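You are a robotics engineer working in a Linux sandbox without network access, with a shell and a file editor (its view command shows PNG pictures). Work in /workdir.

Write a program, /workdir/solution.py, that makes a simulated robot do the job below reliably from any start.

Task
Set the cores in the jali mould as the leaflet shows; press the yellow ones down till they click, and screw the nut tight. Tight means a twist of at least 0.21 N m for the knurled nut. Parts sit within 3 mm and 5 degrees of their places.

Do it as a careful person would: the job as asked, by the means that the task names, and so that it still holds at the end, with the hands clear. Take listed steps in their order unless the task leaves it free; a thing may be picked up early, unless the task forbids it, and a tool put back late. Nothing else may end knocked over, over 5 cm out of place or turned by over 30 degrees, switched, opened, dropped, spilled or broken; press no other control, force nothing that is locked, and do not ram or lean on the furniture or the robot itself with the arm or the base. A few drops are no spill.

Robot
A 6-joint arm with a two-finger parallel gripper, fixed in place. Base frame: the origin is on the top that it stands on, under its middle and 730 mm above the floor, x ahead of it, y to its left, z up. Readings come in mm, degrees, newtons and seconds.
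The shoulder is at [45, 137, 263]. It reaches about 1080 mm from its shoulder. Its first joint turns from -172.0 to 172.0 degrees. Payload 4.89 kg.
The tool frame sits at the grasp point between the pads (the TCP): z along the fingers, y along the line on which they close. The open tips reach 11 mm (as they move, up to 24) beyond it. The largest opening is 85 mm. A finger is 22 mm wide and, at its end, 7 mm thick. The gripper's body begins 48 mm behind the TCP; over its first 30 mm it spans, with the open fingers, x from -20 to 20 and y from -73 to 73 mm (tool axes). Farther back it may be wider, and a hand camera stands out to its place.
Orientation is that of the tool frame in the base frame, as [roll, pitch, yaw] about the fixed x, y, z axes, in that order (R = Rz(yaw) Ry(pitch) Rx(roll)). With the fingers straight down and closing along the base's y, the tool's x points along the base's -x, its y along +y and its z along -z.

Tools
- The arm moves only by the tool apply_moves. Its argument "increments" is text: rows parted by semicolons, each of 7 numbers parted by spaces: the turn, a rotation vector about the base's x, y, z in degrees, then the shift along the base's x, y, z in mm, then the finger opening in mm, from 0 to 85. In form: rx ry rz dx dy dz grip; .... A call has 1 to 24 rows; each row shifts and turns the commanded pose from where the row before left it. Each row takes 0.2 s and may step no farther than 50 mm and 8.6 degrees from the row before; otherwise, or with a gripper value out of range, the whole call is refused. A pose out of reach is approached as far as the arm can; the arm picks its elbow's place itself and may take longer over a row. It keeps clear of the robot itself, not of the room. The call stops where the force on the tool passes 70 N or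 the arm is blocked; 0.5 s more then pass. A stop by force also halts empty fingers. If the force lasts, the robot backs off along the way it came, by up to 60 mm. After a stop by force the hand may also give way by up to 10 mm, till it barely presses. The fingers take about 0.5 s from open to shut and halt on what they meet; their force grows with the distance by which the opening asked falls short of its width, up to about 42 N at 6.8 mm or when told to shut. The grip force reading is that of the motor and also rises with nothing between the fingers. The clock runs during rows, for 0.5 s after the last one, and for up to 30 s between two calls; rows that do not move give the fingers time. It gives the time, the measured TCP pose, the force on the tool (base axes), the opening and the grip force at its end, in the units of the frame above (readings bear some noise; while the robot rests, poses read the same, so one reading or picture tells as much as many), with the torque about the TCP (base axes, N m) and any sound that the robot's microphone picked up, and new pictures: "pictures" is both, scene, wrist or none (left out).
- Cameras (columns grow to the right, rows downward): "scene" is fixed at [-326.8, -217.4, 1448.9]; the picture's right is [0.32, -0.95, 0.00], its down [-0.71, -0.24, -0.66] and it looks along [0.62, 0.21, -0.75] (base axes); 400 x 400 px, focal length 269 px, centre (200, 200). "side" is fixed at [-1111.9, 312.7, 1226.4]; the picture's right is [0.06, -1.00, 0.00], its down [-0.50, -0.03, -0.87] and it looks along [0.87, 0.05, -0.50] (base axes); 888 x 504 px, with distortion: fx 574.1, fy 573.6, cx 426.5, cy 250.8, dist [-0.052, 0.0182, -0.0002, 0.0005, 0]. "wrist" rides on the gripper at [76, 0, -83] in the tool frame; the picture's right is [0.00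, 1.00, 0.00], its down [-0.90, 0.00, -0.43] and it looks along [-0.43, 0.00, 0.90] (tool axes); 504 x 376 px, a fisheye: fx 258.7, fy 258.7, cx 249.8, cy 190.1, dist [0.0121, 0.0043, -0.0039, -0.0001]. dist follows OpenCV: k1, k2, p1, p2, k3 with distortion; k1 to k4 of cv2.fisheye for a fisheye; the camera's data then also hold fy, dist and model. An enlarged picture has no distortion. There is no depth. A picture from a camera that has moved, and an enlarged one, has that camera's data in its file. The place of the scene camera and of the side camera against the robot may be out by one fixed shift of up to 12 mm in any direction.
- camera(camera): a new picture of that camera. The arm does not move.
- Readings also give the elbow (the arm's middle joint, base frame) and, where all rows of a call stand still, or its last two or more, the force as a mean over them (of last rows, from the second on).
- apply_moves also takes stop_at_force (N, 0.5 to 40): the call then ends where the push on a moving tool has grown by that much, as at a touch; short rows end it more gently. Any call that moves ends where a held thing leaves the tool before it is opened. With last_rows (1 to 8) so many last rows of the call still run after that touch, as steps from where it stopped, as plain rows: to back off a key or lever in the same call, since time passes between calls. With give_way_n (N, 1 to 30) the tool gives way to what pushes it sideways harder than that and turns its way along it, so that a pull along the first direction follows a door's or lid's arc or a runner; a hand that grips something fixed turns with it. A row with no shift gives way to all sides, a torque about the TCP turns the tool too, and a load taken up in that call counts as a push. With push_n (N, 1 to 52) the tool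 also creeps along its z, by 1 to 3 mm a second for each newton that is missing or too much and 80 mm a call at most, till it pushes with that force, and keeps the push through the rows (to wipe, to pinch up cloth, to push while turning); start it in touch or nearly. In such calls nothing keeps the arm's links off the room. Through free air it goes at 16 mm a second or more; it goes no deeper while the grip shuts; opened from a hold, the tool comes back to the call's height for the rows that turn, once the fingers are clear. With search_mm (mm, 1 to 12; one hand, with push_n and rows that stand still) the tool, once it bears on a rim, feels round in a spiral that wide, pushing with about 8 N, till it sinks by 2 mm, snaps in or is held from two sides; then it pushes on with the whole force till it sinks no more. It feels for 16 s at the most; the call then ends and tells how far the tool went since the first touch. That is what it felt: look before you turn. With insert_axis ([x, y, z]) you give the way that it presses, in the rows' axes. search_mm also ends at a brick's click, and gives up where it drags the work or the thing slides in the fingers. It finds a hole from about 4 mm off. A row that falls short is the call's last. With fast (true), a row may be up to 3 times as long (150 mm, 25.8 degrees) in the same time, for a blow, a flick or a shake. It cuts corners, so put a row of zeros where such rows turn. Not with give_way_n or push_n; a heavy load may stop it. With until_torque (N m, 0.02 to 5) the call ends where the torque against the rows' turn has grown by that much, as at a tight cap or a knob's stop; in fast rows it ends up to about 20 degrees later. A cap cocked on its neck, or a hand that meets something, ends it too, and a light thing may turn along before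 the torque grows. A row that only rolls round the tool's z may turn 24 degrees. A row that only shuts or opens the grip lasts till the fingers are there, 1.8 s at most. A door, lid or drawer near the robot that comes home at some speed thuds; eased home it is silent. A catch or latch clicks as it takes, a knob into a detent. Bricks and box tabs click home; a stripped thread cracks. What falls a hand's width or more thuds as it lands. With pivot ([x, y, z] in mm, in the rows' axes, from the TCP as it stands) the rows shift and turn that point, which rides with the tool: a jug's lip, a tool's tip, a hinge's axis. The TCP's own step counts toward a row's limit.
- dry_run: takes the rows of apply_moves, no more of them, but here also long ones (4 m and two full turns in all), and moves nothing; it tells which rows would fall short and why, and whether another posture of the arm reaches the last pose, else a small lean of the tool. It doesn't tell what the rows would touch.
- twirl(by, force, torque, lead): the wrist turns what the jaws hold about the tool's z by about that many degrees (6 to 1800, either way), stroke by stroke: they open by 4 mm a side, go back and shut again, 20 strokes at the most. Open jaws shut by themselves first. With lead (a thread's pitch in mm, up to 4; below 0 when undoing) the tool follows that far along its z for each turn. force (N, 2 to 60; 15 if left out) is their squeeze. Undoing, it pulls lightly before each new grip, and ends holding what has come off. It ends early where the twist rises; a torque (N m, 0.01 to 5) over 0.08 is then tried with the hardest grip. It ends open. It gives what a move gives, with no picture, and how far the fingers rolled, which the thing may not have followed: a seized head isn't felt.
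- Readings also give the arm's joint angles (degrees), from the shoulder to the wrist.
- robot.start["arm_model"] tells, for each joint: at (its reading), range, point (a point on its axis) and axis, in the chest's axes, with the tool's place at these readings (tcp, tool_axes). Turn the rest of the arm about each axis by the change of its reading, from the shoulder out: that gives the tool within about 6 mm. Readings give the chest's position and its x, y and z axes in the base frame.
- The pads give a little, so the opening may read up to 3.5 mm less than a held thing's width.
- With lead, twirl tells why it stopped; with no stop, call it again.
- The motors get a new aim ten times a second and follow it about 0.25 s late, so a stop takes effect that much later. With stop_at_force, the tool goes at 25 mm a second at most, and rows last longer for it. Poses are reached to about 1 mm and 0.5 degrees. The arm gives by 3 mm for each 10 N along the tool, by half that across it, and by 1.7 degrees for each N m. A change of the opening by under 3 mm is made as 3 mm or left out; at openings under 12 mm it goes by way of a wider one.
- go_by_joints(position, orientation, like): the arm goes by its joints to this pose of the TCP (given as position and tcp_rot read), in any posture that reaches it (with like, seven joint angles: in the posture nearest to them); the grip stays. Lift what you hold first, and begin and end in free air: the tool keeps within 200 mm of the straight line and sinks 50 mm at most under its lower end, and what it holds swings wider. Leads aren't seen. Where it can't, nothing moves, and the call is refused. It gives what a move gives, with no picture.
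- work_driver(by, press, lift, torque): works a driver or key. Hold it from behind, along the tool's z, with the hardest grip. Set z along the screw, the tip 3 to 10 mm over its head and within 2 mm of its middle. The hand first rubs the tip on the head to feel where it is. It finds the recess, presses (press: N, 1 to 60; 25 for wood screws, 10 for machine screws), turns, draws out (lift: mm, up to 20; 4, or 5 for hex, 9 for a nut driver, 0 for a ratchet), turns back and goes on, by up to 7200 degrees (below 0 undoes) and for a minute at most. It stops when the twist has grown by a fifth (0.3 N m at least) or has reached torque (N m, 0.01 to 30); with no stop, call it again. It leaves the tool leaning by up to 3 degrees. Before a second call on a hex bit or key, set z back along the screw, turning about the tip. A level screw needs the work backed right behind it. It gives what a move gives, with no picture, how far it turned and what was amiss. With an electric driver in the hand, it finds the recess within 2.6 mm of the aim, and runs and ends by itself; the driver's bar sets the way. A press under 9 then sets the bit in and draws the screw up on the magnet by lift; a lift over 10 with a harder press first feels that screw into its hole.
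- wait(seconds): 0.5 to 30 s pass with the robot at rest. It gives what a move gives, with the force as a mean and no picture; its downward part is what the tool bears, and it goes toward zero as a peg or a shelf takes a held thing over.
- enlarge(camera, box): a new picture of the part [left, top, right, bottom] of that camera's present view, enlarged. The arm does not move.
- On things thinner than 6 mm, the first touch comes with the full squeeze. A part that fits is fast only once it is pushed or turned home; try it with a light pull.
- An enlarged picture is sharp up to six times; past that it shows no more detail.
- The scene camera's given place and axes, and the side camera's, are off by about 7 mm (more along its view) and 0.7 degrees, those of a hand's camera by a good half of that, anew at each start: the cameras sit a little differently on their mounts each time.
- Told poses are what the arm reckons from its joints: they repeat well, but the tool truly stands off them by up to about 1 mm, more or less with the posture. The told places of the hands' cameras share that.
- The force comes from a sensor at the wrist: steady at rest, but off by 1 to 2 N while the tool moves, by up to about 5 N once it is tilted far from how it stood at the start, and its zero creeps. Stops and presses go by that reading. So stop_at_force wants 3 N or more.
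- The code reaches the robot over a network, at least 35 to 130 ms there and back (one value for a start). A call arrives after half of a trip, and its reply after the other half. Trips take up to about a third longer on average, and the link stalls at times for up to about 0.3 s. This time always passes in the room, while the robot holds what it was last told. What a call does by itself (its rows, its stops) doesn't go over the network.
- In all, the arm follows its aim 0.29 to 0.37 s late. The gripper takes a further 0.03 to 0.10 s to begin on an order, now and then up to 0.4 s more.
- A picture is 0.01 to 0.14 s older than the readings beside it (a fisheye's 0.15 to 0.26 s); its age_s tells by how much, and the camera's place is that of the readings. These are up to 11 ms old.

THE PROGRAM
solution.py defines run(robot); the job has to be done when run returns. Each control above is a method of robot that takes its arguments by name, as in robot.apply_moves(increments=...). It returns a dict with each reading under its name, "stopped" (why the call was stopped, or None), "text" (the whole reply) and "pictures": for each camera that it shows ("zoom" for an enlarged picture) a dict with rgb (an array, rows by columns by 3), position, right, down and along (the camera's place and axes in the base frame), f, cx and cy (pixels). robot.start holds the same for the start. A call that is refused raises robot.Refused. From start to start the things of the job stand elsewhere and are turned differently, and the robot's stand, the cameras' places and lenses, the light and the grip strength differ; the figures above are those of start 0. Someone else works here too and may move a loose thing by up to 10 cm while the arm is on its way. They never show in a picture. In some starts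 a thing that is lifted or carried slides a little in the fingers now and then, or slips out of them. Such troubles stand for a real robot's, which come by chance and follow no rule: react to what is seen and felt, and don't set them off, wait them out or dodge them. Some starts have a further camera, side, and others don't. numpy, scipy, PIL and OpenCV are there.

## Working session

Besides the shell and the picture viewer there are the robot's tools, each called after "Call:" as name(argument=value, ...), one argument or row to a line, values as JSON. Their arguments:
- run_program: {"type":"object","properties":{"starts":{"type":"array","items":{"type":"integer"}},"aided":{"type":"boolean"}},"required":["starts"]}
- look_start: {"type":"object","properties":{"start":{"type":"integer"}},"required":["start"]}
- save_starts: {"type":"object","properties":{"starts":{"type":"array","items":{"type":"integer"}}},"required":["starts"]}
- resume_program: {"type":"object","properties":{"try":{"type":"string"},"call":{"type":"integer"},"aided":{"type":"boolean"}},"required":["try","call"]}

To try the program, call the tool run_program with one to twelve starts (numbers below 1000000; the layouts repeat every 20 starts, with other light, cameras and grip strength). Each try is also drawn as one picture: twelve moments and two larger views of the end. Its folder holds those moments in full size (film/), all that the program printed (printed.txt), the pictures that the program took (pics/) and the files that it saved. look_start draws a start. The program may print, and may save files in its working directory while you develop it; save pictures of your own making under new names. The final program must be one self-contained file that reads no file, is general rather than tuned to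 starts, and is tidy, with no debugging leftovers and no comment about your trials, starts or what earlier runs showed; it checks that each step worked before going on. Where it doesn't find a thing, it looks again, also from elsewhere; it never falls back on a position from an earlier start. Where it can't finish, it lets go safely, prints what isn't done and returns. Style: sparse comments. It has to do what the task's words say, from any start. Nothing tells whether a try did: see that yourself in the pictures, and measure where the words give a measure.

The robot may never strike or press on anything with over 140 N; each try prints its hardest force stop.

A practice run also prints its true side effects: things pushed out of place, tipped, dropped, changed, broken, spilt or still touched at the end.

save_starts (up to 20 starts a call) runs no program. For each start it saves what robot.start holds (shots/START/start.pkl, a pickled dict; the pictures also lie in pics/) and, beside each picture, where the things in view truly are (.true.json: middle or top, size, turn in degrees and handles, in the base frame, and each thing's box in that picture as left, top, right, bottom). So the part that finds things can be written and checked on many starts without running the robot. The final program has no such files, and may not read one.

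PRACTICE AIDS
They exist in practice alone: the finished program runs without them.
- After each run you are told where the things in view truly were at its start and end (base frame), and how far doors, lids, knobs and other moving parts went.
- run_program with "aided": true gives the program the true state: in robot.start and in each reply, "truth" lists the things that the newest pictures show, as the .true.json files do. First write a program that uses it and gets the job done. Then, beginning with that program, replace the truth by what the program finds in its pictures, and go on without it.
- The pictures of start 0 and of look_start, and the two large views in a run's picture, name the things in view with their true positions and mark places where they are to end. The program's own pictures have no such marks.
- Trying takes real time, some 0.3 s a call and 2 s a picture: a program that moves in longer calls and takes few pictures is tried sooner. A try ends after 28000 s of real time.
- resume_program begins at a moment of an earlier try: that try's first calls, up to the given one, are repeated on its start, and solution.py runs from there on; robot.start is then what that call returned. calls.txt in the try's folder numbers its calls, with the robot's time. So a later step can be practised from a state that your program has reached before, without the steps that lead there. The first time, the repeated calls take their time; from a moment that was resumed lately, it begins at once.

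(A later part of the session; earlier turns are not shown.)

```bash
cd /workdir/dev; cat p1_geom.py p2_models.py p3_vision.py
```

```text
"""Sets the cores in the jali mould, guided by the wrist camera. Units: mm, degrees, newtons."""
import itertools
from contextlib import contextmanager, suppress
from dataclasses import dataclass, replace
from functools import lru_cache, partial

import cv2
import numpy as np
from scipy import ndimage
from scipy.optimize import least_squares
from scipy.spatial import ConvexHull
from scipy.spatial.transform import Rotation

EX, EY, EZ = np.eye(3)
NEIGHBOURS = np.array(list(itertools.product((0, -1, 1), repeat=3)))


# ---------------------------------------------------------------- poses

def pose(R=np.eye(3), p=(0, 0, 0)):
    T = np.eye(4)
    T[:3, :3], T[:3, 3] = R, p
    return T


def turn(vector):
    return cv2.Rodrigues(np.radians(np.array(vector, float)))[0]


def turn_of(R):
    return Rotation.from_matrix(R[:3, :3]).as_rotvec(degrees=True)


def shift(p):
    return pose(p=p)


def raised(T, height):
    return shift(EZ * height) @ T


def flat(x, y, yaw, z=0.0):
    return pose(turn(EZ * yaw), (x, y, z))


def inv(T):
    return pose(T[:3, :3].T, -T[:3, :3].T @ T[:3, 3])


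def apply(T, P):
    return np.asarray(P) @ T[:3, :3].T + T[:3, 3]


def dot(a, b):
    return (a * b).sum(-1)


def norm(v):
    return np.linalg.norm(v, axis=-1)


def unit(v):
    v = np.asarray(v, float)
    return v / np.maximum(norm(v), 1e-9)[..., None]


def heading(v):
    return np.degrees(np.arctan2(v[1], v[0]))


def bearing(angle):
    return np.array([np.cos(np.radians(angle)), np.sin(np.radians(angle)), 0.0])


def angle_between(a, b):
    return np.degrees(np.arccos(np.clip(dot(unit(a), unit(b)), -1, 1)))


def wrap(angle, period=360.0):
    return (angle + period / 2) % period - period / 2


def aligning(a, b):
    """The least turn that takes direction a to direction b."""
    axis = np.cross(a, b)
    if norm(axis) < 1e-9:
        axis = np.cross(a, [0.36, 0.48, 0.8])
    return turn(unit(axis) * angle_between(a, b))


def nudged(T, x, about):
    """T shifted by x[:3] and turned by x[3:] about its own point `about`, in the outer axes."""
    R = turn(x[3:]) @ T[:3, :3]
    return pose(R, apply(T, about) + x[:3] - R @ about)


def blend(A, B, s):
    R = turn(turn_of(B[:3, :3] @ A[:3, :3].T) * s) @ A[:3, :3]
    return pose(R, A[:3, 3] * (1 - s) + B[:3, 3] * s)


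def apart(A, B):
    return norm(A[:3, 3] - B[:3, 3]), norm(turn_of(A[:3, :3] @ B[:3, :3].T))


def within(A, B, distance, angle):
    return bool(np.all(np.less(apart(A, B), (distance, angle))))


def downward(yaw, lean=0.0, toward=0.0):
    """Tool axes with the camera opposite `yaw` and the fingers leaning toward a heading."""
    return turn(np.cross(-EZ, bearing(toward)) * lean) @ turn(EZ * yaw) @ np.diag([-1.0, 1, -1])


# ---------------------------------------------------------------- shapes

def ring(radius, count=40):
    a = np.arange(count) * 2 * np.pi / count
    return radius * np.c_[np.cos(a), np.sin(a)]


def along_outline(points, step):
    """Middles, directions and lengths of short pieces of a closed outline."""
    return along_edges(points, np.roll(points, -1, 0), step)[:3]


def along_edges(a, b, step):
    length = norm(b - a)
    count = np.maximum(1, np.round(length / step)).astype(int)
    edge = np.repeat(np.arange(len(a)), count)
    s = np.concatenate([(np.arange(n) + 0.5) / n for n in count])[:, None]
    return a[edge] + (b - a)[edge] * s, unit(b - a)[edge], (length / count)[edge], edge


class Convex:
    def __init__(self, corners):
        self.corners = np.array(corners, float)
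        planes = ConvexHull(self.corners).equations
        planes = planes[np.unique(planes.round(4) + 0.0, axis=0, return_index=True)[1]]
        self.normals, self.offsets = planes[:, :3], planes[:, 3]
        self.middle = (self.corners.min(0) + self.corners.max(0)) / 2
        self.radius = norm(self.corners - self.middle).max()
        self.bounds = np.r_[self.normals, unit(NEIGHBOURS[1:])].T
        self.extents = (self.corners @ self.bounds).max(0)

    def distance(self, P):
        return (P @ self.bounds - self.extents).max(-1)

    def hides(self, P, eye, grown=0.0):
        """Which of the points it covers as seen from the eye."""
        start = P @ self.normals.T + self.offsets - grown
        slope = (eye - P) @ self.normals.T
        slope[np.abs(slope) < 1e-9] = 1e-9
        t = -start / slope
        enter = np.where(slope < 0, t, 0).max(1)
        leave = np.where(slope > 0, t, 1).min(1)
        return (leave - enter) * norm(eye - P) > 0.3


def distance_to(solids, P):
    return np.min([np.full(len(P), np.inf), *(s.distance(apply(inv(T), P)) for T, s in solids)], 0)


def box(x, y, z):
    return Convex(list(itertools.product(x, y, z)))


class Prism(Convex):
    """An anticlockwise outline stacked at (height, scale) levels, with its edges sampled."""

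    def __init__(self, outline, levels):
        rings = np.array([np.c_[outline * s, np.full(len(outline), z)] for z, s in levels])
        super().__init__(rings.reshape(-1, 3))
        ahead = np.roll(rings, -1, 1)
        sides = unit(np.cross((ahead - rings)[:-1], rings[1:] - rings[:-1]))
        cap = np.tile(EZ, (1, len(outline), 1))
        a, b, left, right = (np.concatenate(pair).reshape(-1, 3) for pair in (
            (rings, rings[:-1]), (ahead, rings[1:]),
            (np.concatenate([-cap, sides]), np.roll(sides, 1, 1)),
            (np.concatenate([sides, cap]), sides)))
        self.points, self.tangents, self.lengths, edge = along_edges(a, b, 2.0)
        self.left, self.right = left[edge], right[edge]
        self.sharp = (self.left * self.right).sum(1) < 0.3


# ---------------------------------------------------------------- the things of the job

FLOOR, PIN_TOP, WALL_TOP, STUD_TOP = 4.0, 24.0, 44.0, 74.0
WALL_IN, WALL_OUT, FLANGE = 125.0, 128.0, 140.0
BODY, KNOB_TOP = 40.0, 58.0
SQUARE = np.array([[1, 1, 0], [-1, 1, 0], [-1, -1, 0], [1, -1, 0]])


def petal_outline():
    x = np.linspace(50, -50, 25)
    y = 21 - 19.75 * (x / 50) ** 2
    return np.r_[np.c_[x, y], np.c_[-x, -y]]


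def fan_outline():
    a = np.linspace(0, np.pi, 25)
    return np.c_[40 * np.cos(a), 28 * np.sin(a) - 12]


def knob(radius):
    return Prism(ring(radius, 24), [(BODY, 1), (KNOB_TOP - 1.5, 1), (KNOB_TOP - 0.4, 0.93), (KNOB_TOP, 0.8)])


@dataclass(eq=False)
class Kind:
    """A sort of part. Its frame sits in the middle of its base, z toward the knob."""
    name: str
    tint: tuple
    solids: list
    holes: list
    period: float
    seats: list
    topples: list

    def __post_init__(self):
        self.corners = np.vstack([s.corners for s in self.solids])
        self.rests = [pose(R, -EZ * (self.corners @ R[2]).min()) for R in (turn(EX * a) for a in [0, *self.topples])]
        self.height = self.corners[:, 2].max()
        self.middle = np.array([0, 0, 0.4 * self.height if self.height > BODY else self.height / 2])
        self.radius = norm(self.corners - self.middle).max()
        grid = np.mgrid[-48:49:6, -18:19:6, 3:58:5].reshape(3, -1).T
        self.inner = grid[np.min([s.distance(grid) for s in self.solids], 0) < -0.9]
        self.skin = np.vstack([s.points[::3] for s in self.solids])

    def resting_poses(self):
        return [flat(0, 0, yaw) @ rest for rest in self.rests
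                for yaw in np.arange(0, (self.period or 1) if abs(rest[2, 2]) > 0.9 else 360, 10)]

    def orientations(self):
        k = np.arange(200) + 0.5
        axes = [bearing(137.5 * n) * np.sqrt(1 - z * z) + EZ * z for n, z in zip(k, 1 - k / 100)]
        return np.array([aligning(EZ, a) @ turn(EZ * spin) for a in axes for spin in range(0, self.period or 1, 15)])

    def edges(self, eye):
        """Edge points seen from the eye: place, direction, outward side, length, sort."""
        out = []
        for s in self.solids:
            ray = unit(eye - s.points)
            left, right = (ray * s.left).sum(1), (ray * s.right).sum(1)
            rim = left * right < 0
            keep = rim | (s.sharp & (left > 0.1) & (right > 0.1))
            for other in self.solids:
                if other is not s:
                    keep[keep] = ~other.hides(s.points[keep], eye, -0.05)
                    rim[keep] &= ~other.hides(s.points[keep], s.points[keep] - 300 * ray[keep])
                    rim[keep] &= other.distance(s.points[keep]) > 0.1
            out.append((s.points[keep], s.tangents[keep], (s.left + s.right)[keep], s.lengths[keep],
                        np.where(rim[keep], OUTLINE, CREASE)))
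        for x, z, radius, facing in self.holes:
            if facing * unit(eye - [x, 0, z])[2] > 0.25:
                P, tangents, lengths = along_outline(np.c_[ring(radius, 20) + [x, 0], np.full(20, z)], 2.0)
                keep = ~np.any([s.hides(P, eye, -0.05) for s in self.solids], 0)
                out.append((P[keep], tangents[keep], (P - [x, 0, z])[keep], 1.5 * lengths[keep],
                            np.full(keep.sum(), DARK_INSIDE)))
        return [np.concatenate(column) for column in zip(*out)]


OUTLINE, CREASE, DARK_INSIDE, LIGHT_INSIDE = range(4)


def seats_around(radius, first, turned):
    return [flat(0, 0, first + 90 * k) @ flat(radius, 0, turned, FLOOR) for k in range(4)]


def through(xs, top, radius):
    return [(x, z, radius, facing) for x in xs for z, facing in ((0.0, -1), (top, 1))]


UPRIGHT = [(0, 1), (BODY, 1)]
CENTRE = Kind('centre core', (-0.32, -0.13),
              [Prism(ring(24), UPRIGHT), Prism(ring(13), [(BODY, 1), (52, 1)])],
              through([0], 52, 4.6), 0, [flat(0, 0, 0, FLOOR)], [90, 180])
NUT = Kind('knurled nut', (0.20, -0.72), [Prism(ring(15, 24)[1::2], [(5, 1), (16, 1)]), Prism(ring(9, 24), [(0, 1), (5, 1)])],
           through([0], 16, 4.3), 30, [flat(0, 0, 0, FLOOR + 52)], [90, 180])
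ROUND = Kind('yellow core', (0.13, -0.58), [Prism(ring(12, 32), [(0, 1), (BODY - 0.6, 1), (BODY, 0.95)]), knob(7)],
             [(0, 0.0, 3.5, -1)], 0, seats_around(53, 0, 0), [90])
PETAL = Kind('petal core', (0.66, 0.05), [Prism(petal_outline(), UPRIGHT), knob(7)],
             through([-24, 24], BODY, 3.6), 180, seats_around(90, 45, 0), [90])
FAN = Kind('fan core', (-0.30, 0.43), [Prism(fan_outline(), UPRIGHT), knob(7)],
           through([-19.2, 19.2], BODY, 3.6), 360, seats_around(95, 0, 90), [90, -90])
LEAFLET_ORDER = (CENTRE, NUT, ROUND, PETAL, FAN)
LOOK_ALIKES = ([PETAL], [FAN], [CENTRE], [ROUND, NUT])


@dataclass(eq=False)
class Part:
    """A part as seen. One that is `astray` may lie any way; the others rest flat on the table."""
    kind: Kind
    pose: np.ndarray
    astray: bool = False
    quality: float = 0.0
    blur: float = np.inf

    @property
    def middle(self):
        return apply(self.pose, self.kind.middle)

    @property
    def corners(self):
        return apply(self.pose, self.kind.corners)

    @property
    def solids(self):
        return [(self.pose, s) for s in self.kind.solids]

    def overlaps(self, solids):
        return distance_to(solids, apply(self.pose, self.kind.inner)).min() < -2.5


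class MouldShape:
    """The mould's frame lies on the table under the stud."""
    middle = np.zeros(3)
    tint = None

    def __init__(self):
        wall = box((WALL_IN, WALL_OUT), (-WALL_OUT, WALL_OUT), (0, WALL_TOP)).corners
        self.walls = [Convex(apply(flat(0, 0, 90 * k), wall)) for k in range(4)]
        self.plate = box((-FLANGE, FLANGE), (-FLANGE, FLANGE), (0, FLOOR))
        self.stud = Prism(ring(4, 8), [(0, 1), (STUD_TOP, 1)])
        self.pins = [Prism(ring(3, 6) + apply(seat, [x, 0, 0])[:2], [(0, 1), (PIN_TOP, 1)])
                     for kind in (ROUND, PETAL, FAN) for seat in kind.seats for x in {h[0] for h in kind.holes}]
        self.marks = {(kind, k): apply(kind.seats[k], np.c_[outline, np.full(len(outline), 0.3)])
                      for kind, outline in ((PETAL, petal_outline()), (FAN, fan_outline())) for k in range(4)}
        self.mark_edges = [np.concatenate(c) for c in zip(*(along_outline(m, 4.0) for m in self.marks.values()))]
        self.rim_edges = along_outline(SQUARE * WALL_OUT + EZ * WALL_TOP, 6.0)

    def edges(self, eye):
        P, tangents, lengths = self.mark_edges
        keep = ~np.any([s.hides(P, eye, 0.5) for s in self.walls + [self.stud]], 0)
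        out = [(P[keep], tangents[keep], np.cross(tangents, EZ)[keep], lengths[keep],
                np.full(keep.sum(), LIGHT_INSIDE))]
        P, tangents, lengths = self.rim_edges
        outward = np.cross(tangents, EZ)
        keep = (unit(P - eye) * outward).sum(1) > 0.3
        out.append((P[keep], tangents[keep], outward[keep], 0.3 * lengths[keep], np.full(keep.sum(), DARK_INSIDE)))
        return [np.concatenate(column) for column in zip(*out)]


class LeafletShape:
    """The leaflet's frame lies under the middle of its front edge, y toward its back."""
    middle = np.array([0, 74, 130.0])
    tint = None

    def __init__(self):
        sheet = np.array([[-210, 0, 5], [210, 0, 5], [210, 148.5, 262], [-210, 148.5, 262]])
        self.stand = Convex([*sheet, *itertools.product((-210, 210), (0, 194), (0,))])
        self.room_wall = box((-1500, 1500), (200, 400), (0, 1500))
        self.outline = along_outline(sheet, 6.0)

    def edges(self, eye):
        P, tangents, lengths = self.outline
        return P, tangents, P - self.middle, lengths, np.full(len(P), LIGHT_INSIDE)


MOULD, LEAFLET = MouldShape(), LeafletShape()
ROBOT_STAND = [box((-150, 153), (-217, 150), (69, 102)), Prism(ring(103, 16), [(0, 1), (70, 1)]),
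               box((-140, -50), (-210, -120), (0, 1500)),
               Prism(ring(62, 16) + [60, 0], [(0, 1), (340, 1)])]


# ---------------------------------------------------------------- the hand

def tip_reach(width):
    """How far the fingertips reach beyond the TCP at an opening."""
    return 24.5 - 57.15 * (1 - np.sqrt(1 - (width / 114.3 - 0.096) ** 2))


def finger_joints(width):
    """(y, z) of a finger's inner and outer knuckle and of the roots of their links."""
    half, tip = width / 2, tip_reach(width)
    s = width / 85
    return np.array([[half + 7.5, tip - 45], [half + 24.5, tip - 51], [13, -79], [54 + 8 * s ** 0.6, -64 - 24 * s]])


def hand_solids(width):
    """What hides things from the wrist camera, in the tool frame."""
    half, tip = width / 2, tip_reach(width)
    inner, outer, inner_root, outer_root = finger_joints(width)
    square = np.array(list(itertools.product((-6.5, 6.5), repeat=2)))
    out = [box((-20, 20), (-24, 24), (-90, -49))]
    for side in (1, -1):
        out.append(box((-11, 11), (side * half, side * (half + 7)), (tip - 38, tip)))
        out.append(box((-7.5, 7.5), (side * (half + 7), side * (half + 13.5)), (tip - 40, tip - 6)))
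        for a, b, wide in ((inner, outer, 14), (inner, inner_root, 19), (outer, outer_root, 13)):
            out.append(Convex([(x, side * y, z) for x in (-wide, wide) for y, z in np.r_[a + square, b + square]]))
    return out


@lru_cache(None)
def hand_spheres(opening):
    """Balls (x, y, z, radius) that enclose the hand; the larger ones include a margin."""
    half, tip = opening / 2, tip_reach(opening)
    inner, outer, inner_root, outer_root = finger_joints(opening)
    finger = [(x, half + 3.5, tip - z, 3.5) for x in (-7.5, 0, 7.5) for z in (3.5, 9, 16, 24, 33)]
    finger += [(x, half + 7, tip - z, 7) for x in (-3, 3) for z in (13, 23, 33)]
    finger += [(x, *(a + (b - a) * s), 11) for x in (-10, 10) for s in np.linspace(0, 1, 4)
               for a, b in ((inner, inner_root), (outer, outer_root))]
    finger += [(0, 6, -70, 24), (0, 24, -88, 28), (-38, 10, -102, 27)]
    body = [(0, 0, -125, 44), (0, 0, -160, 44), (50, 0, -115, 24), (81, 0, -100, 30)]
    return np.r_[finger, np.array(finger) * [1, -1, 1, 1], body]


# ---------------------------------------------------------------- pictures

GAMMA = 2.2


def chroma(rgb):
    logs = np.log(np.asarray(rgb, np.float32) + 8)
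    return logs[..., [0, 2]] - logs[..., [1, 1]]


def sample(image, uv):
    uv = np.asarray(uv, np.float32)
    return cv2.remap(image, uv[..., 0], uv[..., 1], cv2.INTER_LINEAR, borderMode=cv2.BORDER_REPLICATE)


class View:
    """A picture with its camera's pose and the pose and opening of the hand that took it."""

    def __init__(self, picture, tool, mount, width, table_tint):
        self.rgb = np.asarray(picture['rgb'], np.float32)
        self.grey, self.light = self.rgb.mean(2), (self.rgb / 255) ** GAMMA
        self.size = np.array(self.grey.shape[::-1])
        self.f = np.array([picture['f'], picture.get('fy', picture['f'])])
        self.centre = np.array([picture['cx'], picture['cy']]) - 0.5
        self.fisheye = picture['dist'] if picture.get('model') == 'fisheye' else None
        self.tool, self.camera = tool, tool @ mount
        self.hand = [(tool, s) for s in hand_solids(width)]
        self.table_tint = table_tint
        self._tinted = {}

    @property
    def eye(self):
        return self.camera[:3, 3]

    def _bent(self, angle):
        return angle * np.polyval([*self.fisheye[::-1], 1], angle ** 2)

    def project(self, P, camera=None):
        v = apply(inv(self.camera if camera is None else camera), P)
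        if self.fisheye is None:
            return v[..., :2] / np.maximum(v[..., 2:], 1e-3) * self.f + self.centre
        angle = np.minimum(np.arctan2(norm(v[..., :2]), v[..., 2]), 1.5)
        return unit(v[..., :2]) * self._bent(angle)[..., None] * self.f + self.centre

    def ray(self, uv):
        xy = (np.asarray(uv, float) - self.centre) / self.f
        if self.fisheye is None:
            return self.camera[:3, :3] @ unit([*xy, 1])
        angle = np.interp(norm(xy), self._bent(np.linspace(0, 1.5, 150)), np.linspace(0, 1.5, 150))
        return self.camera[:3, :3] @ [*(unit(xy) * np.sin(angle)), np.cos(angle)]

    def inside(self, uv, border=3):
        ok = ((uv >= border) & (uv < self.size - border - 1)).all(-1)
        return ok if self.fisheye is None else ok & (norm((uv - self.centre) / self.f) < 1.02)

    def pixel(self, P):
        """The size of a pixel at a point."""
        return norm(P - self.eye) / self.f[0]

    def hidden(self, P, solids=(), grown=1.0):
        out = np.zeros(len(P), bool)
        if len(P) == 0:
            return out
        rays = unit(P - self.eye)
        for T, s in [*self.hand, *solids]:
            to = apply(T, s.middle) - self.eye
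            near = ~out & (norm(np.cross(rays, to)) < s.radius + 3 * grown)
            if near.any():
                back = inv(T)
                out[near] = s.hides(apply(back, P[near]), apply(back, self.eye), grown)
        return out

    def shows(self, P, solids=()):
        return self.inside(self.project(P)) & ~self.hidden(P, solids)

    def tinted(self, tint):
        """For each pixel, from 0 to 1, how much it has the tint."""
        if tint not in self._tinted:
            c = chroma(cv2.GaussianBlur(self.rgb, (0, 0), 0.6)) - self.table_tint
            way = np.array(tint) / np.dot(tint, tint)
            along, across = c @ way, np.abs(c @ [way[1], -way[0]])
            level = along - 1.5 * np.maximum(across - 0.12 - 0.15 * along, 0)
            self._tinted[tint] = np.clip((level - 0.15) / 0.7, 0, 1).astype(np.float32)
        return self._tinted[tint]


# ---------------------------------------------------------------- fitting outlines

@dataclass
class Match:
    """Edge points of a model and the picture's edges nearest to them."""
    view: View
    points: np.ndarray
    normals: np.ndarray
    targets: np.ndarray
    weights: np.ndarray
    lengths: np.ndarray
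    pixel: float
    tolerances: np.ndarray

    def misses(self, T, camera=None):
        uv = self.view.project(apply(T, self.points), camera)
        return ((uv - self.targets) * self.normals).sum(1) * self.pixel


def match_edges(view, shape, T, reach, covers=()):
    P, tangents, outward, lengths, sorts = shape.edges(apply(inv(T), view.eye))
    uv = view.project(apply(T, P))
    step = (view.project(apply(T, P + 0.1 * tangents)) - uv) * 10
    along = unit(step)
    normals = np.c_[along[:, 1], -along[:, 0]]
    normals *= np.where(((view.project(apply(T, P + 0.1 * outward)) - uv) * normals).sum(1) < 0, -1, 1)[:, None]
    pixel = view.pixel(apply(T, shape.middle))
    keep = view.inside(uv) & ((sorts != CREASE) | (reach < 1.2))
    keep[keep] = ~view.hidden(apply(T, P[keep]), covers, 0.7 + 0.5 * pixel)
    if not keep.any():
        return None
    lengths = (lengths * np.minimum(norm(step) * pixel, 1))[keep]
    P, uv, along, normals, sorts = P[keep], uv[keep], along[keep], normals[keep], sorts[keep, None]

    span = max(reach / pixel, 2.5)
    spacing = max(0.5, span / 24)
    lag = max(1, int(round(1.5 / spacing)))
    count = int(np.ceil(span / spacing)) + 2 * lag + 1
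    offsets = np.arange(-count, count + 1) * spacing
    line = uv[:, None] + normals[:, None] * offsets[:, None]

    def slope(image):
        values = sum(sample(image, line + along[:, None] * s) for s in (-1.5, 0, 1.5)) / 3
        return values[:, 2 * lag:] - values[:, :-2 * lag], values[:, 2 * lag:] + values[:, :-2 * lag]

    change, level = slope(view.rgb)
    level = level.mean(2) + 30
    brighter, contrast = 2 * change.mean(2) / level, 2 * norm(change) / np.sqrt(3) / level
    strength = np.where(sorts == DARK_INSIDE, brighter, np.where(sorts == LIGHT_INSIDE, -brighter, 0.0)) / 0.35
    if shape.tint:
        fading = -slope(view.tinted(shape.tint))[0]
        strength = np.where(sorts == OUTLINE, 1.5 * fading + contrast * np.where(fading > -0.02, 2.5, 0), strength)
        strength = np.where(sorts == CREASE, np.abs(brighter) / 0.2, strength)
    offsets = offsets[lag:-lag]
    peaks = (strength >= np.roll(strength, 1, 1)) & (strength > np.roll(strength, -1, 1))
    favour = np.clip(strength, 0, 1.5) * np.exp(-0.7 * (offsets / span) ** 2) * peaks * (np.abs(offsets) < span)
    rows, best = np.arange(len(P)), favour.argmax(1)
    weights = np.clip((strength[rows, best] - 0.15) / 0.5, 0, 1) * (favour.max(1) > 0) * lengths

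    # Blur spreads light evenly, so an edge is placed on linear values. In wide views shading blurs into it.
    steep = norm(slope(view.light)[0])
    steepest = 1 + (steep * (np.abs(offsets - offsets[best, None]) < (lag + 0.5) * spacing))[:, 1:-1].argmax(1)
    before, top, after = (steep[rows, steepest + k] for k in (-1, 0, 1))
    found = offsets[steepest] + spacing * np.clip((after - before) / np.maximum(4 * top - 2 * (before + after), 1e-9), -1, 1)
    doubt = (offsets[best] - found) / 2 * bool(shape.tint and view.fisheye is not None)
    return Match(view, P, normals, uv + normals * (found + doubt)[:, None], weights,
                 lengths * np.where(sorts[:, 0] == CREASE, 0.4, 1), pixel, 0.25 + pixel * (0.65 + np.abs(doubt)))


FREE = np.eye(6)
RESTING = FREE[[0, 1, 5]]


def fit_pose(views, shape, T, reach, freedom=FREE, covers=()):
    """Refines a pose along the rows of `freedom` (shift, turn).

    Returns it, the share of the model's edges that were found, and the length of those in view.
    """
    finest = max(0.5, min(v.pixel(apply(T, shape.middle)) for v in views))
    reaches = [r for r in (reach, reach, reach * 0.7, reach * 0.5, reach * 0.3, reach * 0.2) if r > finest] + [finest] * 3
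    for r in reaches:
        matches = [m for m in (match_edges(v, shape, T, r, covers) for v in views) if m]
        if not matches:
            return T, 0.0, 0.0
        weights = np.concatenate([m.weights / max(m.pixel, 0.2) ** 2 for m in matches])
        scale = np.concatenate([np.full(len(m.points), max(0.3 * r, 0.6 * m.pixel)) for m in matches])

        def misses(x):
            moved = nudged(T, x @ freedom, shape.middle)
            return np.concatenate([m.misses(moved) for m in matches])

        x, each = np.zeros(len(freedom)), np.eye(len(freedom))
        start = misses(x)
        J = np.column_stack([(misses(e * 0.01) - start) / 0.01 for e in each])
        for _ in range(6):
            w = weights / (1 + ((start + J @ x) / scale) ** 2) ** 1.5
            x = -np.linalg.solve(J.T * w @ J + 0.15 * each, J.T * w @ start)
        T = nudged(T, x @ freedom, shape.middle)
    seen = sum(m.lengths.sum() for m in matches)
    hit = sum(np.minimum(2 * m.weights, m.lengths)[np.abs(m.misses(T)) < m.tolerances].sum() for m in matches)
    return T, hit / max(seen, 1e-6), seen / len(views)
```

```bash
cd /workdir/dev; cat p4_arm.py p5_find.py p6_scene.py
```

```text
# ---------------------------------------------------------------- the arm

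SHOULDER = np.array([60.0, 0, 263])
UPPER_ARM, FOREARM, SIDESTEP, WRIST, HAND = 425.0, 392.0, 134.0, 100.0, 242.0
JOINT_LOW = np.array([-165, -60, 12, -55, 14, -168])
JOINT_HIGH = np.array([165, 100, 154, 262, 166, 168])


def arm_axes(q1):
    c, s = np.cos(q1), np.sin(q1)
    return np.stack([c, s, 0 * c], -1), np.stack([-s, c, 0 * c], -1)


def joints_at(T):
    """Joint angles for tool poses, elbow up; NaN where there are none."""
    x, z = T[..., :3, 0], T[..., :3, 2]
    P = T[..., :3, 3] - HAND * z - SHOULDER
    with np.errstate(invalid='ignore', divide='ignore'):
        q1 = np.arctan2(P[..., 1], P[..., 0]) - np.arcsin(SIDESTEP / norm(P[..., :2]))
        out, side = arm_axes(q1)
        link = unit(np.cross(z, side))
        a, b = dot(P - WRIST * link, out), (P - WRIST * link)[..., 2]
        q3 = np.arccos((a * a + b * b - UPPER_ARM ** 2 - FOREARM ** 2) / (2 * UPPER_ARM * FOREARM))
        q2 = np.arctan2(a, b) - np.arctan2(FOREARM * np.sin(q3), UPPER_ARM + FOREARM * np.cos(q3))
        q4 = q2 + q3 - np.arctan2(-link[..., 2], dot(link, out))
        q6 = np.arctan2(dot(np.cross(x, link), z), -dot(link, x))
        return np.degrees(np.stack([q1, q2, q3, q4, np.arccos(dot(z, side)), q6], -1))


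def arm_at(q):
    """Tool poses for joint angles, and the ends of the arm's links."""
    q1, q2, q3, q4, q5, q6 = np.moveaxis(np.radians(q), -1, 0)[..., None]
    out, side = arm_axes(q1[..., 0])
    elbow = SHOULDER + UPPER_ARM * (np.sin(q2) * out + np.cos(q2) * EZ)
    wrist = elbow + FOREARM * (np.sin(q2 + q3) * out + np.cos(q2 + q3) * EZ)
    link = np.cos(q2 + q3 - q4) * out - np.sin(q2 + q3 - q4) * EZ
    z = np.cos(q5) * side - np.sin(q5) * np.cross(link, side)
    x = -np.cos(q6) * link - np.sin(q6) * np.cross(z, link)
    knee = wrist + SIDESTEP * side
    root = knee + WRIST * link
    T = np.zeros(x.shape[:-1] + (4, 4))
    T[..., :3, :], T[..., 3, 3] = np.stack([x, np.cross(z, x), z, root + HAND * z], -1), 1
    links = [(SHOULDER + 138 * side, elbow + 138 * side, 62, 8), (elbow + 138 * side, elbow, 64, 3),
             (elbow, wrist, 46, 10), (wrist - 10 * side, knee, 46, 4), (knee - 15 * link, root, 46, 4),
             (root - 15 * z, root + 60 * z, 46, 3)]
    return T, links


def joint_room(q):
    """Degrees to the nearest joint limit; negative where out of reach."""
    return np.nan_to_num(np.minimum(q - JOINT_LOW, JOINT_HIGH - q).min(-1), nan=-99)


TOUCH = 'as much as was asked'


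class Trouble(Exception):
    """A step did not work out."""


class Arm:
    """Sends rows and keeps track of the commanded pose."""

    def __init__(self, robot):
        self.robot, self.clicked = robot, False
        self.read(robot.start)
        self.aim, self.opening = self.tool, 85.0

    def read(self, reply):
        self.reply = reply
        self.tool = pose(Rotation.from_euler('xyz', reply['tcp_rot'], degrees=True).as_matrix(), reply['position'])
        self.force = np.array(reply.get('mean force') or reply['wrist_force'], float)
        self.width = reply['grip_width']
        self.clicked |= any(sound in str(reply.get('heard')) for sound in ('click', 'snap'))

    def steps(self, poses, step, pitch):
        """Rows through the poses, each with the commanded pose that it leaves."""
        out, now = [], self.aim
        for A, B in zip([self.aim, *poses], poses):
            distance, angle = apart(A, B)
            count = int(np.ceil(max(distance / step, angle / pitch, 1e-3)))
            for k in range(1, count + 1):
                T = blend(A, B, k / count)
                row = np.r_[turn_of(T[:3, :3] @ now[:3, :3].T).round(2), (T[:3, 3] - now[:3, 3]).round(1)]
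                now = pose(turn(row[:3]) @ now[:3, :3], now[:3, 3] + row[3:])
                out.append((row, now))
        return out

    def text(self, rows):
        return '; '.join(' '.join('%.2f' % v for v in (*row, self.opening)) for row, _ in rows)

    def move(self, poses, step=45.0, pitch=8.0, settle=0, **options):
        """Goes through the poses. Returns why it stopped short, or None."""
        rows = self.steps(list(poses), step, pitch)
        rows += [(np.zeros(6), rows[-1][1] if rows else self.aim)] * settle
        for k in range(0, len(rows), 24):
            start, end = self.aim, rows[k:k + 24][-1][1]
            self.read(self.robot.apply_moves(increments=self.text(rows[k:k + 24]), **options))
            stopped = self.reply['stopped']
            if stopped and TOUCH in stopped:
                way = unit(end[:3, 3] - start[:3, 3])
                self.aim = shift(way * (way @ (self.tool[:3, 3] - start[:3, 3]))) @ start
            else:
                self.aim = self.tool if stopped else end
            if stopped:
                return stopped
        return None

    def feel(self, force, radius):
        """Pushes straight down and feels round for a hole."""
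        self.read(self.robot.apply_moves(increments=self.text([(np.zeros(6), None)] * 3), push_n=force,
                                         search_mm=radius, insert_axis=[0, 0, -1]))
        self.aim = self.tool

    def twirl(self, by, **options):
        """Turns what is between the fingers, stroke by stroke. Returns whether it got stiff."""
        self.read(self.robot.twirl(by=by, force=15, **options))
        self.aim = self.tool
        note('twirl', self.tool[:3, 3], self.reply['stopped'], self.reply.get('fingers rolled'), self.width)
        return bool(self.reply['stopped'])

    def set_opening(self, opening, settle=1):
        self.opening = float(np.clip(opening, 0, 85))
        self.move([], settle=settle)


class Eye:
    """The wrist camera. Its mount is refined once the mould has been seen from several sides."""

    def __init__(self, arm):
        self.arm, self.lens = arm, arm.robot.start['pictures']['wrist']
        self.told_mount = inv(arm.tool) @ self.told(self.lens)
        self.mount, self.table_tint = self.told_mount, np.zeros(2)

    @staticmethod
    def told(picture):
        axes = Rotation.from_matrix(np.c_[picture['right'], picture['down'], picture['along']])
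        return pose(axes.as_matrix(), picture['position'])

    def view(self, picture):
        tool = pose(self.told(picture)[:3, :3] @ self.told_mount[:3, :3].T, self.arm.tool[:3, 3])
        return View(picture, tool, self.mount, self.arm.width, self.table_tint)

    def wide(self):
        return self.view(self.arm.robot.camera(camera='wrist')['pictures']['wrist'])

    def zoom(self, points, border=6.0):
        lens = View(self.lens, self.arm.tool, self.mount, self.arm.width, self.table_tint)
        uv = lens.project(points)
        middle = np.clip((uv.min(0) + uv.max(0)) / 2, 30, lens.size - 30)
        half = max(30, np.ptp(uv, axis=0).max() / 2 + border / lens.pixel(points.mean(0)))
        part = np.r_[np.maximum(middle - half, 0), np.minimum(middle + half, lens.size)]
        return self.view(self.arm.robot.enlarge(camera='wrist', box=[int(v) for v in part])['pictures']['zoom'])

    def facing(self, target, distance, R, squint=-0.3):
        """The tool pose with these axes from which the camera sees the target clear of the fingers."""
        return pose(R, target - R @ (unit([squint, 0, 1]) * distance + self.mount[:3, 3]))

    def calibrate(self, views, mould, others=()):
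        """Fits mount and mould pose together to views from different sides."""
        for reach in (4, 2, 1):
            matches = [match_edges(v, MOULD, fit_pose([v], MOULD, mould, reach)[0], 0.5) for v in views]
            mount = self.mount

            def misses(x):
                T, X = nudged(mould, x[6:], MOULD.middle), mount @ pose(turn(x[3:6]), x[:3])
                edges = [m.misses(T, m.view.tool @ X) * np.sqrt(m.weights / 100) for m in matches]
                return np.concatenate([*edges, 0.04 * x[:3], 0.3 * x[3:6], [3 * T[2, 3]], 100 * T[:2, 2]])

            x = least_squares(misses, np.zeros(12), loss='soft_l1', f_scale=0.1).x
            mould, self.mount = nudged(mould, x[6:], MOULD.middle), mount @ pose(turn(x[3:6]), x[:3])
            for v in (*views, *others):
                v.camera = v.tool @ self.mount
        return mould


# ---------------------------------------------------------------- finding things

class Chart:
    """A picture laid onto a level square above the table."""

    def __init__(self, view, middle, half, step, height):
        self.view, self.step, self.height = view, step, height
        self.corner = np.asarray(middle[:2]) - half
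        x, y = np.meshgrid(*(c + np.arange(0, 2 * half, step) for c in self.corner))
        self.points = np.stack([x, y, np.full(x.shape, float(height))], -1)
        self.uv = view.project(self.points)
        self.valid = view.inside(self.uv)

    def of(self, image):
        return sample(image, self.uv)

    def cells(self, P):
        """Where points appear on the chart."""
        eye = self.view.eye
        return (eye[:2] + (P - eye)[:, :2] * (eye[2] - self.height) / np.maximum(eye[2] - P[:, 2:], 5)
                - self.corner) / self.step

    def covered(self, solids):
        out = np.zeros(self.valid.shape, np.uint8)
        for T, s in solids:
            outline = cv2.convexHull(np.round(self.cells(apply(T, s.corners)) * 8).astype(np.int32))
            cv2.fillConvexPoly(out, outline, 1, shift=3)
        return out


def grown(mask, cells):
    size = 2 * int(round(cells)) + 1
    return cv2.dilate(mask.astype(np.uint8), cv2.getStructuringElement(cv2.MORPH_ELLIPSE, (size, size)))


def mould_guesses(view, yaws, taken):
    """Likely poses of the mould, best first; `taken` are the seats whose marks are covered."""
    chart = Chart(view, view.eye, 810, 3.0, FLOOR)
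    grey = np.log(chart.of(view.grey) + 10)
    grey[~chart.valid] = np.median(grey[chart.valid])
    guesses = []
    for yaw in yaws:
        pattern, weight = np.zeros((2, 141, 141), np.float32)

        def paint(image, outline, value):
            cells = apply(flat(0, 0, yaw), outline)[:, :2] / chart.step + 70
            cv2.fillConvexPoly(image, np.round(cells * 8).astype(np.int32), value, shift=3)

        paint(weight, SQUARE * (FLANGE + 9), 1)
        pattern += weight
        paint(pattern, SQUARE * FLANGE, 0)
        for seat, mark in MOULD.marks.items():
            paint(*((weight, mark, 0) if seat in taken else (pattern, mark, 1)))
        score = np.nan_to_num(cv2.matchTemplate(grey, pattern, cv2.TM_CCOEFF_NORMED, mask=weight), posinf=0, neginf=0)
        row, column = np.unravel_index(np.where(score < 1, score, 0).argmax(), score.shape)
        guesses.append((score[row, column], flat(*chart.points[row + 70, column + 70, :2], yaw)))
    return [T for _, T in sorted(guesses, key=lambda g: -g[0])]


def leaflet_guesses(views, mould):
    """Likely poses of the leaflet, from long edges on the table that are bright on their far side."""
    x, y = np.meshgrid(np.arange(-480, 481, 10.0), np.arange(150, 520, 3.0))
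    guesses = []
    for yaw in np.arange(0, 360, 2):
        P = apply(flat(*mould[:2, 3], yaw), np.stack([x, y, np.full(x.shape, 5.0)], -1))
        rise = np.zeros((len(x) - 2, x.shape[1]))
        for view in views:
            uv = view.project(P)
            grey = np.log(sample(view.grey, uv) + 10)
            rise += np.clip((grey[2:] - grey[:-2]) / 0.15, 0, 1) * view.inside(uv)[1:-1]
        score = cv2.blur(rise, (43, 1), borderType=cv2.BORDER_CONSTANT)
        row, column = np.unravel_index(score.argmax(), score.shape)
        guesses.append((score[row, column], flat(*P[row + 1, column, :2], yaw)))
    return [T for _, T in sorted(guesses, key=lambda g: -g[0])]


def table_tint(views, mould):
    around = np.vstack([np.c_[ring(r, 90) + mould[:2, 3], np.zeros(90)] for r in range(205, 300, 10)])
    return np.median(np.vstack([chroma(sample(v.rgb, v.project(around[v.shows(around)])[None]))[0] for v in views]), 0)


def stains(view, tint, solids):
    """Places on the table where the picture has a tint that the known solids do not explain."""
    chart = Chart(view, view.eye, 1.6 * view.eye[2], 3.0, 0)
    mask = (chart.of(view.tinted(tint)) > 0.55) & chart.valid
    mask[mask] = ~view.hidden(chart.points[mask], solids, 3 + 1.3 * view.eye[2] / view.f[0])
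    mask = cv2.morphologyEx(mask.astype(np.uint8), cv2.MORPH_OPEN, np.ones((3, 3), np.uint8))
    _, _, sizes, centres = cv2.connectedComponentsWithStats(mask)
    areas = sizes[:, cv2.CC_STAT_AREA] * chart.step ** 2
    return [np.r_[chart.corner + centres[k] * chart.step, 0] for k in np.argsort(-areas) if k and 200 < areas[k] < 30000]


def resting_guesses(view, kinds, spot, solids):
    """Parts resting near a stain, ranked by how well their silhouettes match the tint."""
    chart = Chart(view, spot, 170, 2.0, 0)
    colour = chart.of(view.tinted(kinds[0].tint))
    weight = chart.valid * np.where(view.hidden(chart.points.reshape(-1, 3), solids), 0.15, 1).reshape(colour.shape)
    filled, spilt = (np.float32(weight * v) for v in (2 * np.minimum(colour / 0.7, 1) - 1, colour))
    guesses = []
    for kind in kinds:
        for T in kind.resting_poses():
            middle = apply(T, kind.middle)
            scale = 1 - middle[2] / view.eye[2]
            T = shift([*(view.eye + (spot - view.eye) * scale - middle)[:2], 0]) @ T
            shape = chart.covered(Part(kind, T).solids)
            left, top, width, height = cv2.boundingRect(grown(shape, 3))
            inside, rim = (np.float32(m[top:top + height, left:left + width]) for m in (shape, grown(shape, 3) - shape))
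            score = cv2.matchTemplate(filled, inside, cv2.TM_CCORR) - cv2.matchTemplate(spilt, rim, cv2.TM_CCORR)
            rows, columns = np.indices(score.shape)
            score[np.hypot(rows - top, columns - left) > 25] = -np.inf
            row, column = np.unravel_index(score.argmax(), score.shape)
            moved = np.array([column - left, row - top, 0]) * chart.step * scale
            guesses.append((score[row, column] * (1.03 if T[2, 2] > 0.9 else 1), Part(kind, shift(moved) @ T)))
    guesses.sort(key=lambda g: -g[0])
    return distinct([part for score, part in guesses if score > 0.75 * guesses[0][0]], 5)


def distinct(parts, most):
    out = []
    for part in parts:
        if len(out) < most and not any(within(part.pose, other.pose, 15, 25) for other in out):
            out.append(part)
    return out


class Hull:
    """The room that things of a tint take up about a place, carved out by views from several sides."""
    step = 3.0

    def __init__(self, views, tint, place, half, solids, alike):
        side = int(2 * half / self.step)
        self.corner = np.array([place[0] - half, place[1] - half, -self.step])
        grid = self.corner + self.step * np.moveaxis(np.indices((side, side, 48)), 0, -1)
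        tinted = np.array([sample(v.tinted(tint), v.project(grid.reshape(side, -1, 3))) > 0.35 for v in views])
        keep = (tinted.sum(0) > 1).reshape(grid.shape[:3]) & (grid[..., 2] > -1)
        P, votes = grid[keep], []
        for view, has_tint in zip(views, tinted):
            explained = view.hidden(P + 300 * unit(P - view.eye), alike)
            vote = np.where(has_tint.reshape(keep.shape)[keep], np.where(explained, 0.5, 1), -1.5)
            votes.append(np.where(view.shows(P, solids), vote, 0.4))
        field = np.full(keep.shape, -1.0)
        field[keep] = np.where(distance_to(solids, P) < -1, -1, np.mean(votes, 0))
        self.field = ndimage.gaussian_filter(field, 0.6)
        self.cells = grid[field > 0.55]
        thickness = ndimage.uniform_filter(np.maximum(field - 0.45, 0), 5)
        self.core = grid[np.unravel_index(thickness.argmax(), thickness.shape)]

    def at(self, P):
        index = np.clip(((P - self.corner) / self.step + 0.5).astype(int), 0, np.array(self.field.shape) - 1)
        return self.field[index[..., 0], index[..., 1], index[..., 2]]

    def guesses(self, kind):
        """Poses in which a part lies best inside it."""
        if len(self.cells) < 60:
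            return []
        place, middle = self.core, kind.inner.mean(0)
        for _ in range(3):
            place = np.vstack([place, self.cells[norm(self.cells - place) < kind.radius]]).mean(0)
        samples = np.vstack([P[np.linspace(0, len(P) - 1, 60).astype(int)] for P in (kind.inner, kind.skin)])
        R = kind.orientations()
        points, places = (samples - middle) @ R.transpose(0, 2, 1), np.tile(place, (len(R), 1))
        for stride in (9, 6, 4, 3, 2):
            scores = np.array([self.at(points + (places + stride * d)[:, None]).mean(1) for d in NEIGHBOURS])
            best = np.argsort(-scores.max(0))[:500]
            R, points, places = R[best], points[best], (places + stride * NEIGHBOURS[scores.argmax(0)])[best]
        good = scores.max(0)[best] > max(0, scores.max() - 0.3)
        return distinct([Part(kind, pose(r, p - r @ middle), True) for r, p in zip(R[good], places[good])], 12)


def colouring(views, part, covers):
    """The share of a part that the best view shows, and the share of what shows that has its tint."""
    P = apply(part.pose, part.kind.inner)
    shown = [v.shows(P, covers) for v in views]
    tinted = [sample(v.tinted(part.kind.tint), v.project(P)[None])[0] > 0.35 for v in views]
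    return np.mean(shown, 1).max(), np.sum(np.logical_and(shown, tinted)) / max(np.sum(shown), 1)


def fit_part(views, part, reach, covers, freedom=None):
    if freedom is None:
        freedom = FREE if part.astray else RESTING
    T, quality, _ = fit_pose(views, part.kind, part.pose, reach, freedom, covers)
    part = Part(part.kind, T, part.astray, blur=min(v.pixel(T[:3, 3]) for v in views))
    shown, tinted = colouring(views, part, covers)
    part.quality = quality * np.clip(4 * tinted - 2.6, 0, 1) * min(1, shown / 0.45)
    return part


class Scene:
    """What is known of the work place."""

    def __init__(self):
        self.mould = self.leaflet = self.lost_at = None
        self.loose, self.seated, self.table_points = [], {}, []

    def seat(self, kind, k):
        return Part(kind, self.mould @ kind.seats[k], True)

    def set_mould(self, T):
        self.mould = T
        self.seated = {seat: self.seat(*seat) for seat in self.seated}

    def free_seats(self, kind):
        return [k for k in range(len(kind.seats)) if (kind, k) not in self.seated]

    def due(self):
        return next((kind for kind in LEAFLET_ORDER if self.free_seats(kind)), None)

    def parts(self):
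        return [*self.loose, *self.seated.values()]

    def missing(self):
        return [kind for kind in LEAFLET_ORDER if sum(p.kind is kind for p in self.parts()) < len(kind.seats)]

    def in_mould(self, part):
        return np.abs(apply(inv(self.mould) @ part.pose, part.kind.skin)[:, :2]).max(1).min() < WALL_OUT - 1

    def fixtures(self):
        leaflet = [] if self.leaflet is None else [(self.leaflet, LEAFLET.stand)]
        return [(np.eye(4), s) for s in ROBOT_STAND] + leaflet

    def solids(self, *without):
        """What blocks the view."""
        mould = [] if self.mould is None else [(self.mould, s) for s in (*MOULD.walls, MOULD.stud)]
        return self.fixtures() + mould + [s for part in self.parts() if part not in without for s in part.solids]

    def alike(self, kinds):
        """What may have the tint of these kinds."""
        return self.fixtures() + [s for part in self.parts() if part.kind in kinds for s in part.solids]

    def obstacles(self, *without):
        out = self.solids(*without)
        if self.mould is not None:
            out += [(self.mould, s) for s in (MOULD.plate, *MOULD.pins)]
        if self.leaflet is not None:
            out.append((self.leaflet, LEAFLET.room_wall))
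        return out

    @contextmanager
    def without(self, part):
        loose, self.loose = self.loose, [p for p in self.loose if p is not part]
        try:
            yield
        finally:
            self.loose = loose

    def forget(self, part):
        self.loose.remove(part)
        self.lost_at = part.middle

    def in_reach(self, place):
        return norm(place - self.mould[:3, 3]) < 750 and norm(place - SHOULDER) < 1150

    def possible(self, part):
        firm = [*self.fixtures(), *((self.mould, s) for s in MOULD.walls)]
        firm += [s for p in self.seated.values() for s in p.solids]
        return (self.in_reach(part.middle) and part.corners[:, 2].min() > -3 and not part.overlaps(firm)
                and (part.astray or not self.in_mould(part)))

    def notice(self, views, in_hand=()):
        """Brings the loose parts up to date with wide views. Returns where there are unexplained stains."""
        for part in list(self.loose):
            covers, blur = [*self.solids(part), *in_hand], min(v.pixel(part.middle) for v in views)
            shown, tinted = colouring(views, part, covers)
            if shown > 0.3 and tinted < 0.5 and any(norm(part.middle - v.eye) < 1.9 * v.eye[2] for v in views):
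                self.forget(part)
            elif shown > 0.7 and blur < max(part.blur, 1.3) and not part.astray:
                again = fit_part(views, part, 4, covers)
                if again.quality < 0.6:
                    part.quality = again.quality
                elif blur < part.blur or apart(again.pose, part.pose)[0] > 3:
                    part.pose, part.quality, part.blur = again.pose, again.quality, blur
        unexplained = []
        for view, kinds in itertools.product(views, LOOK_ALIKES):
            tried = []
            while len(tried) < 10:
                spots = [p for p in stains(view, kinds[0].tint, [*self.alike(kinds), *in_hand])
                         if self.in_reach(p) and all(norm(p - q) > 12 for q in tried)]
                if not spots:
                    break
                tried.append(spots[0])
                guesses = resting_guesses(view, kinds, spots[0], [*self.solids(), *in_hand])
                if not self.admit(views, guesses, 0.55, in_hand):
                    unexplained.append((kinds, spots[0] + (view.eye - spots[0]) * 30 / view.eye[2]))
        return unexplained

    def make_out(self, views, place, half, hints):
        """Finds the parts about a place, however they lie, in close views from several sides."""
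        for part in [p for p in self.loose if norm((p.middle - place)[:2]) < half]:
            covers = self.solids(part)
            again = fit_part(views, part, 3, covers)
            if colouring(views, part, covers)[0] > 0.6 and (again.quality < 0.65 or apart(again.pose, part.pose)[0] > 2):
                self.forget(part)
                hints = [*hints, again]
        for kinds in LOOK_ALIKES:
            while set(kinds) & set(self.missing()) or any(p.kind in kinds for p in hints):
                hull = Hull(views, kinds[0].tint, place, half, self.solids(), self.alike(kinds))
                guesses = [replace(p, astray=True) for p in hints if p.kind in kinds]
                hints = [p for p in hints if p.kind not in kinds]
                if not self.admit(views, guesses + [g for kind in kinds for g in hull.guesses(kind)], 0.5):
                    break

    def admit(self, views, guesses, least, in_hand=()):
        """Fits the guesses and keeps the best, in place of any poorer parts where it lies."""
        found = []
        for guess in guesses:
            covers = [*self.solids(*(p for p in self.loose if guess.overlaps(p.solids))), *in_hand]
            found.append(fit_part(views, guess, 6 if guess.astray else min(6, 10 * views[0].pixel(guess.middle)), covers))
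        found = [part for part in found if part.quality > least and self.possible(part)]
        if not found:
            return None
        best = max(found, key=lambda p: p.quality + 0.07 * p.blur * (p.pose[2, 2] > 0.9))
        rivals = [p for p in self.loose if best.overlaps(p.solids)]
        if any(p.quality >= best.quality for p in rivals):
            return None
        self.loose = [p for p in self.loose if p not in rivals] + [best]
        return best
```

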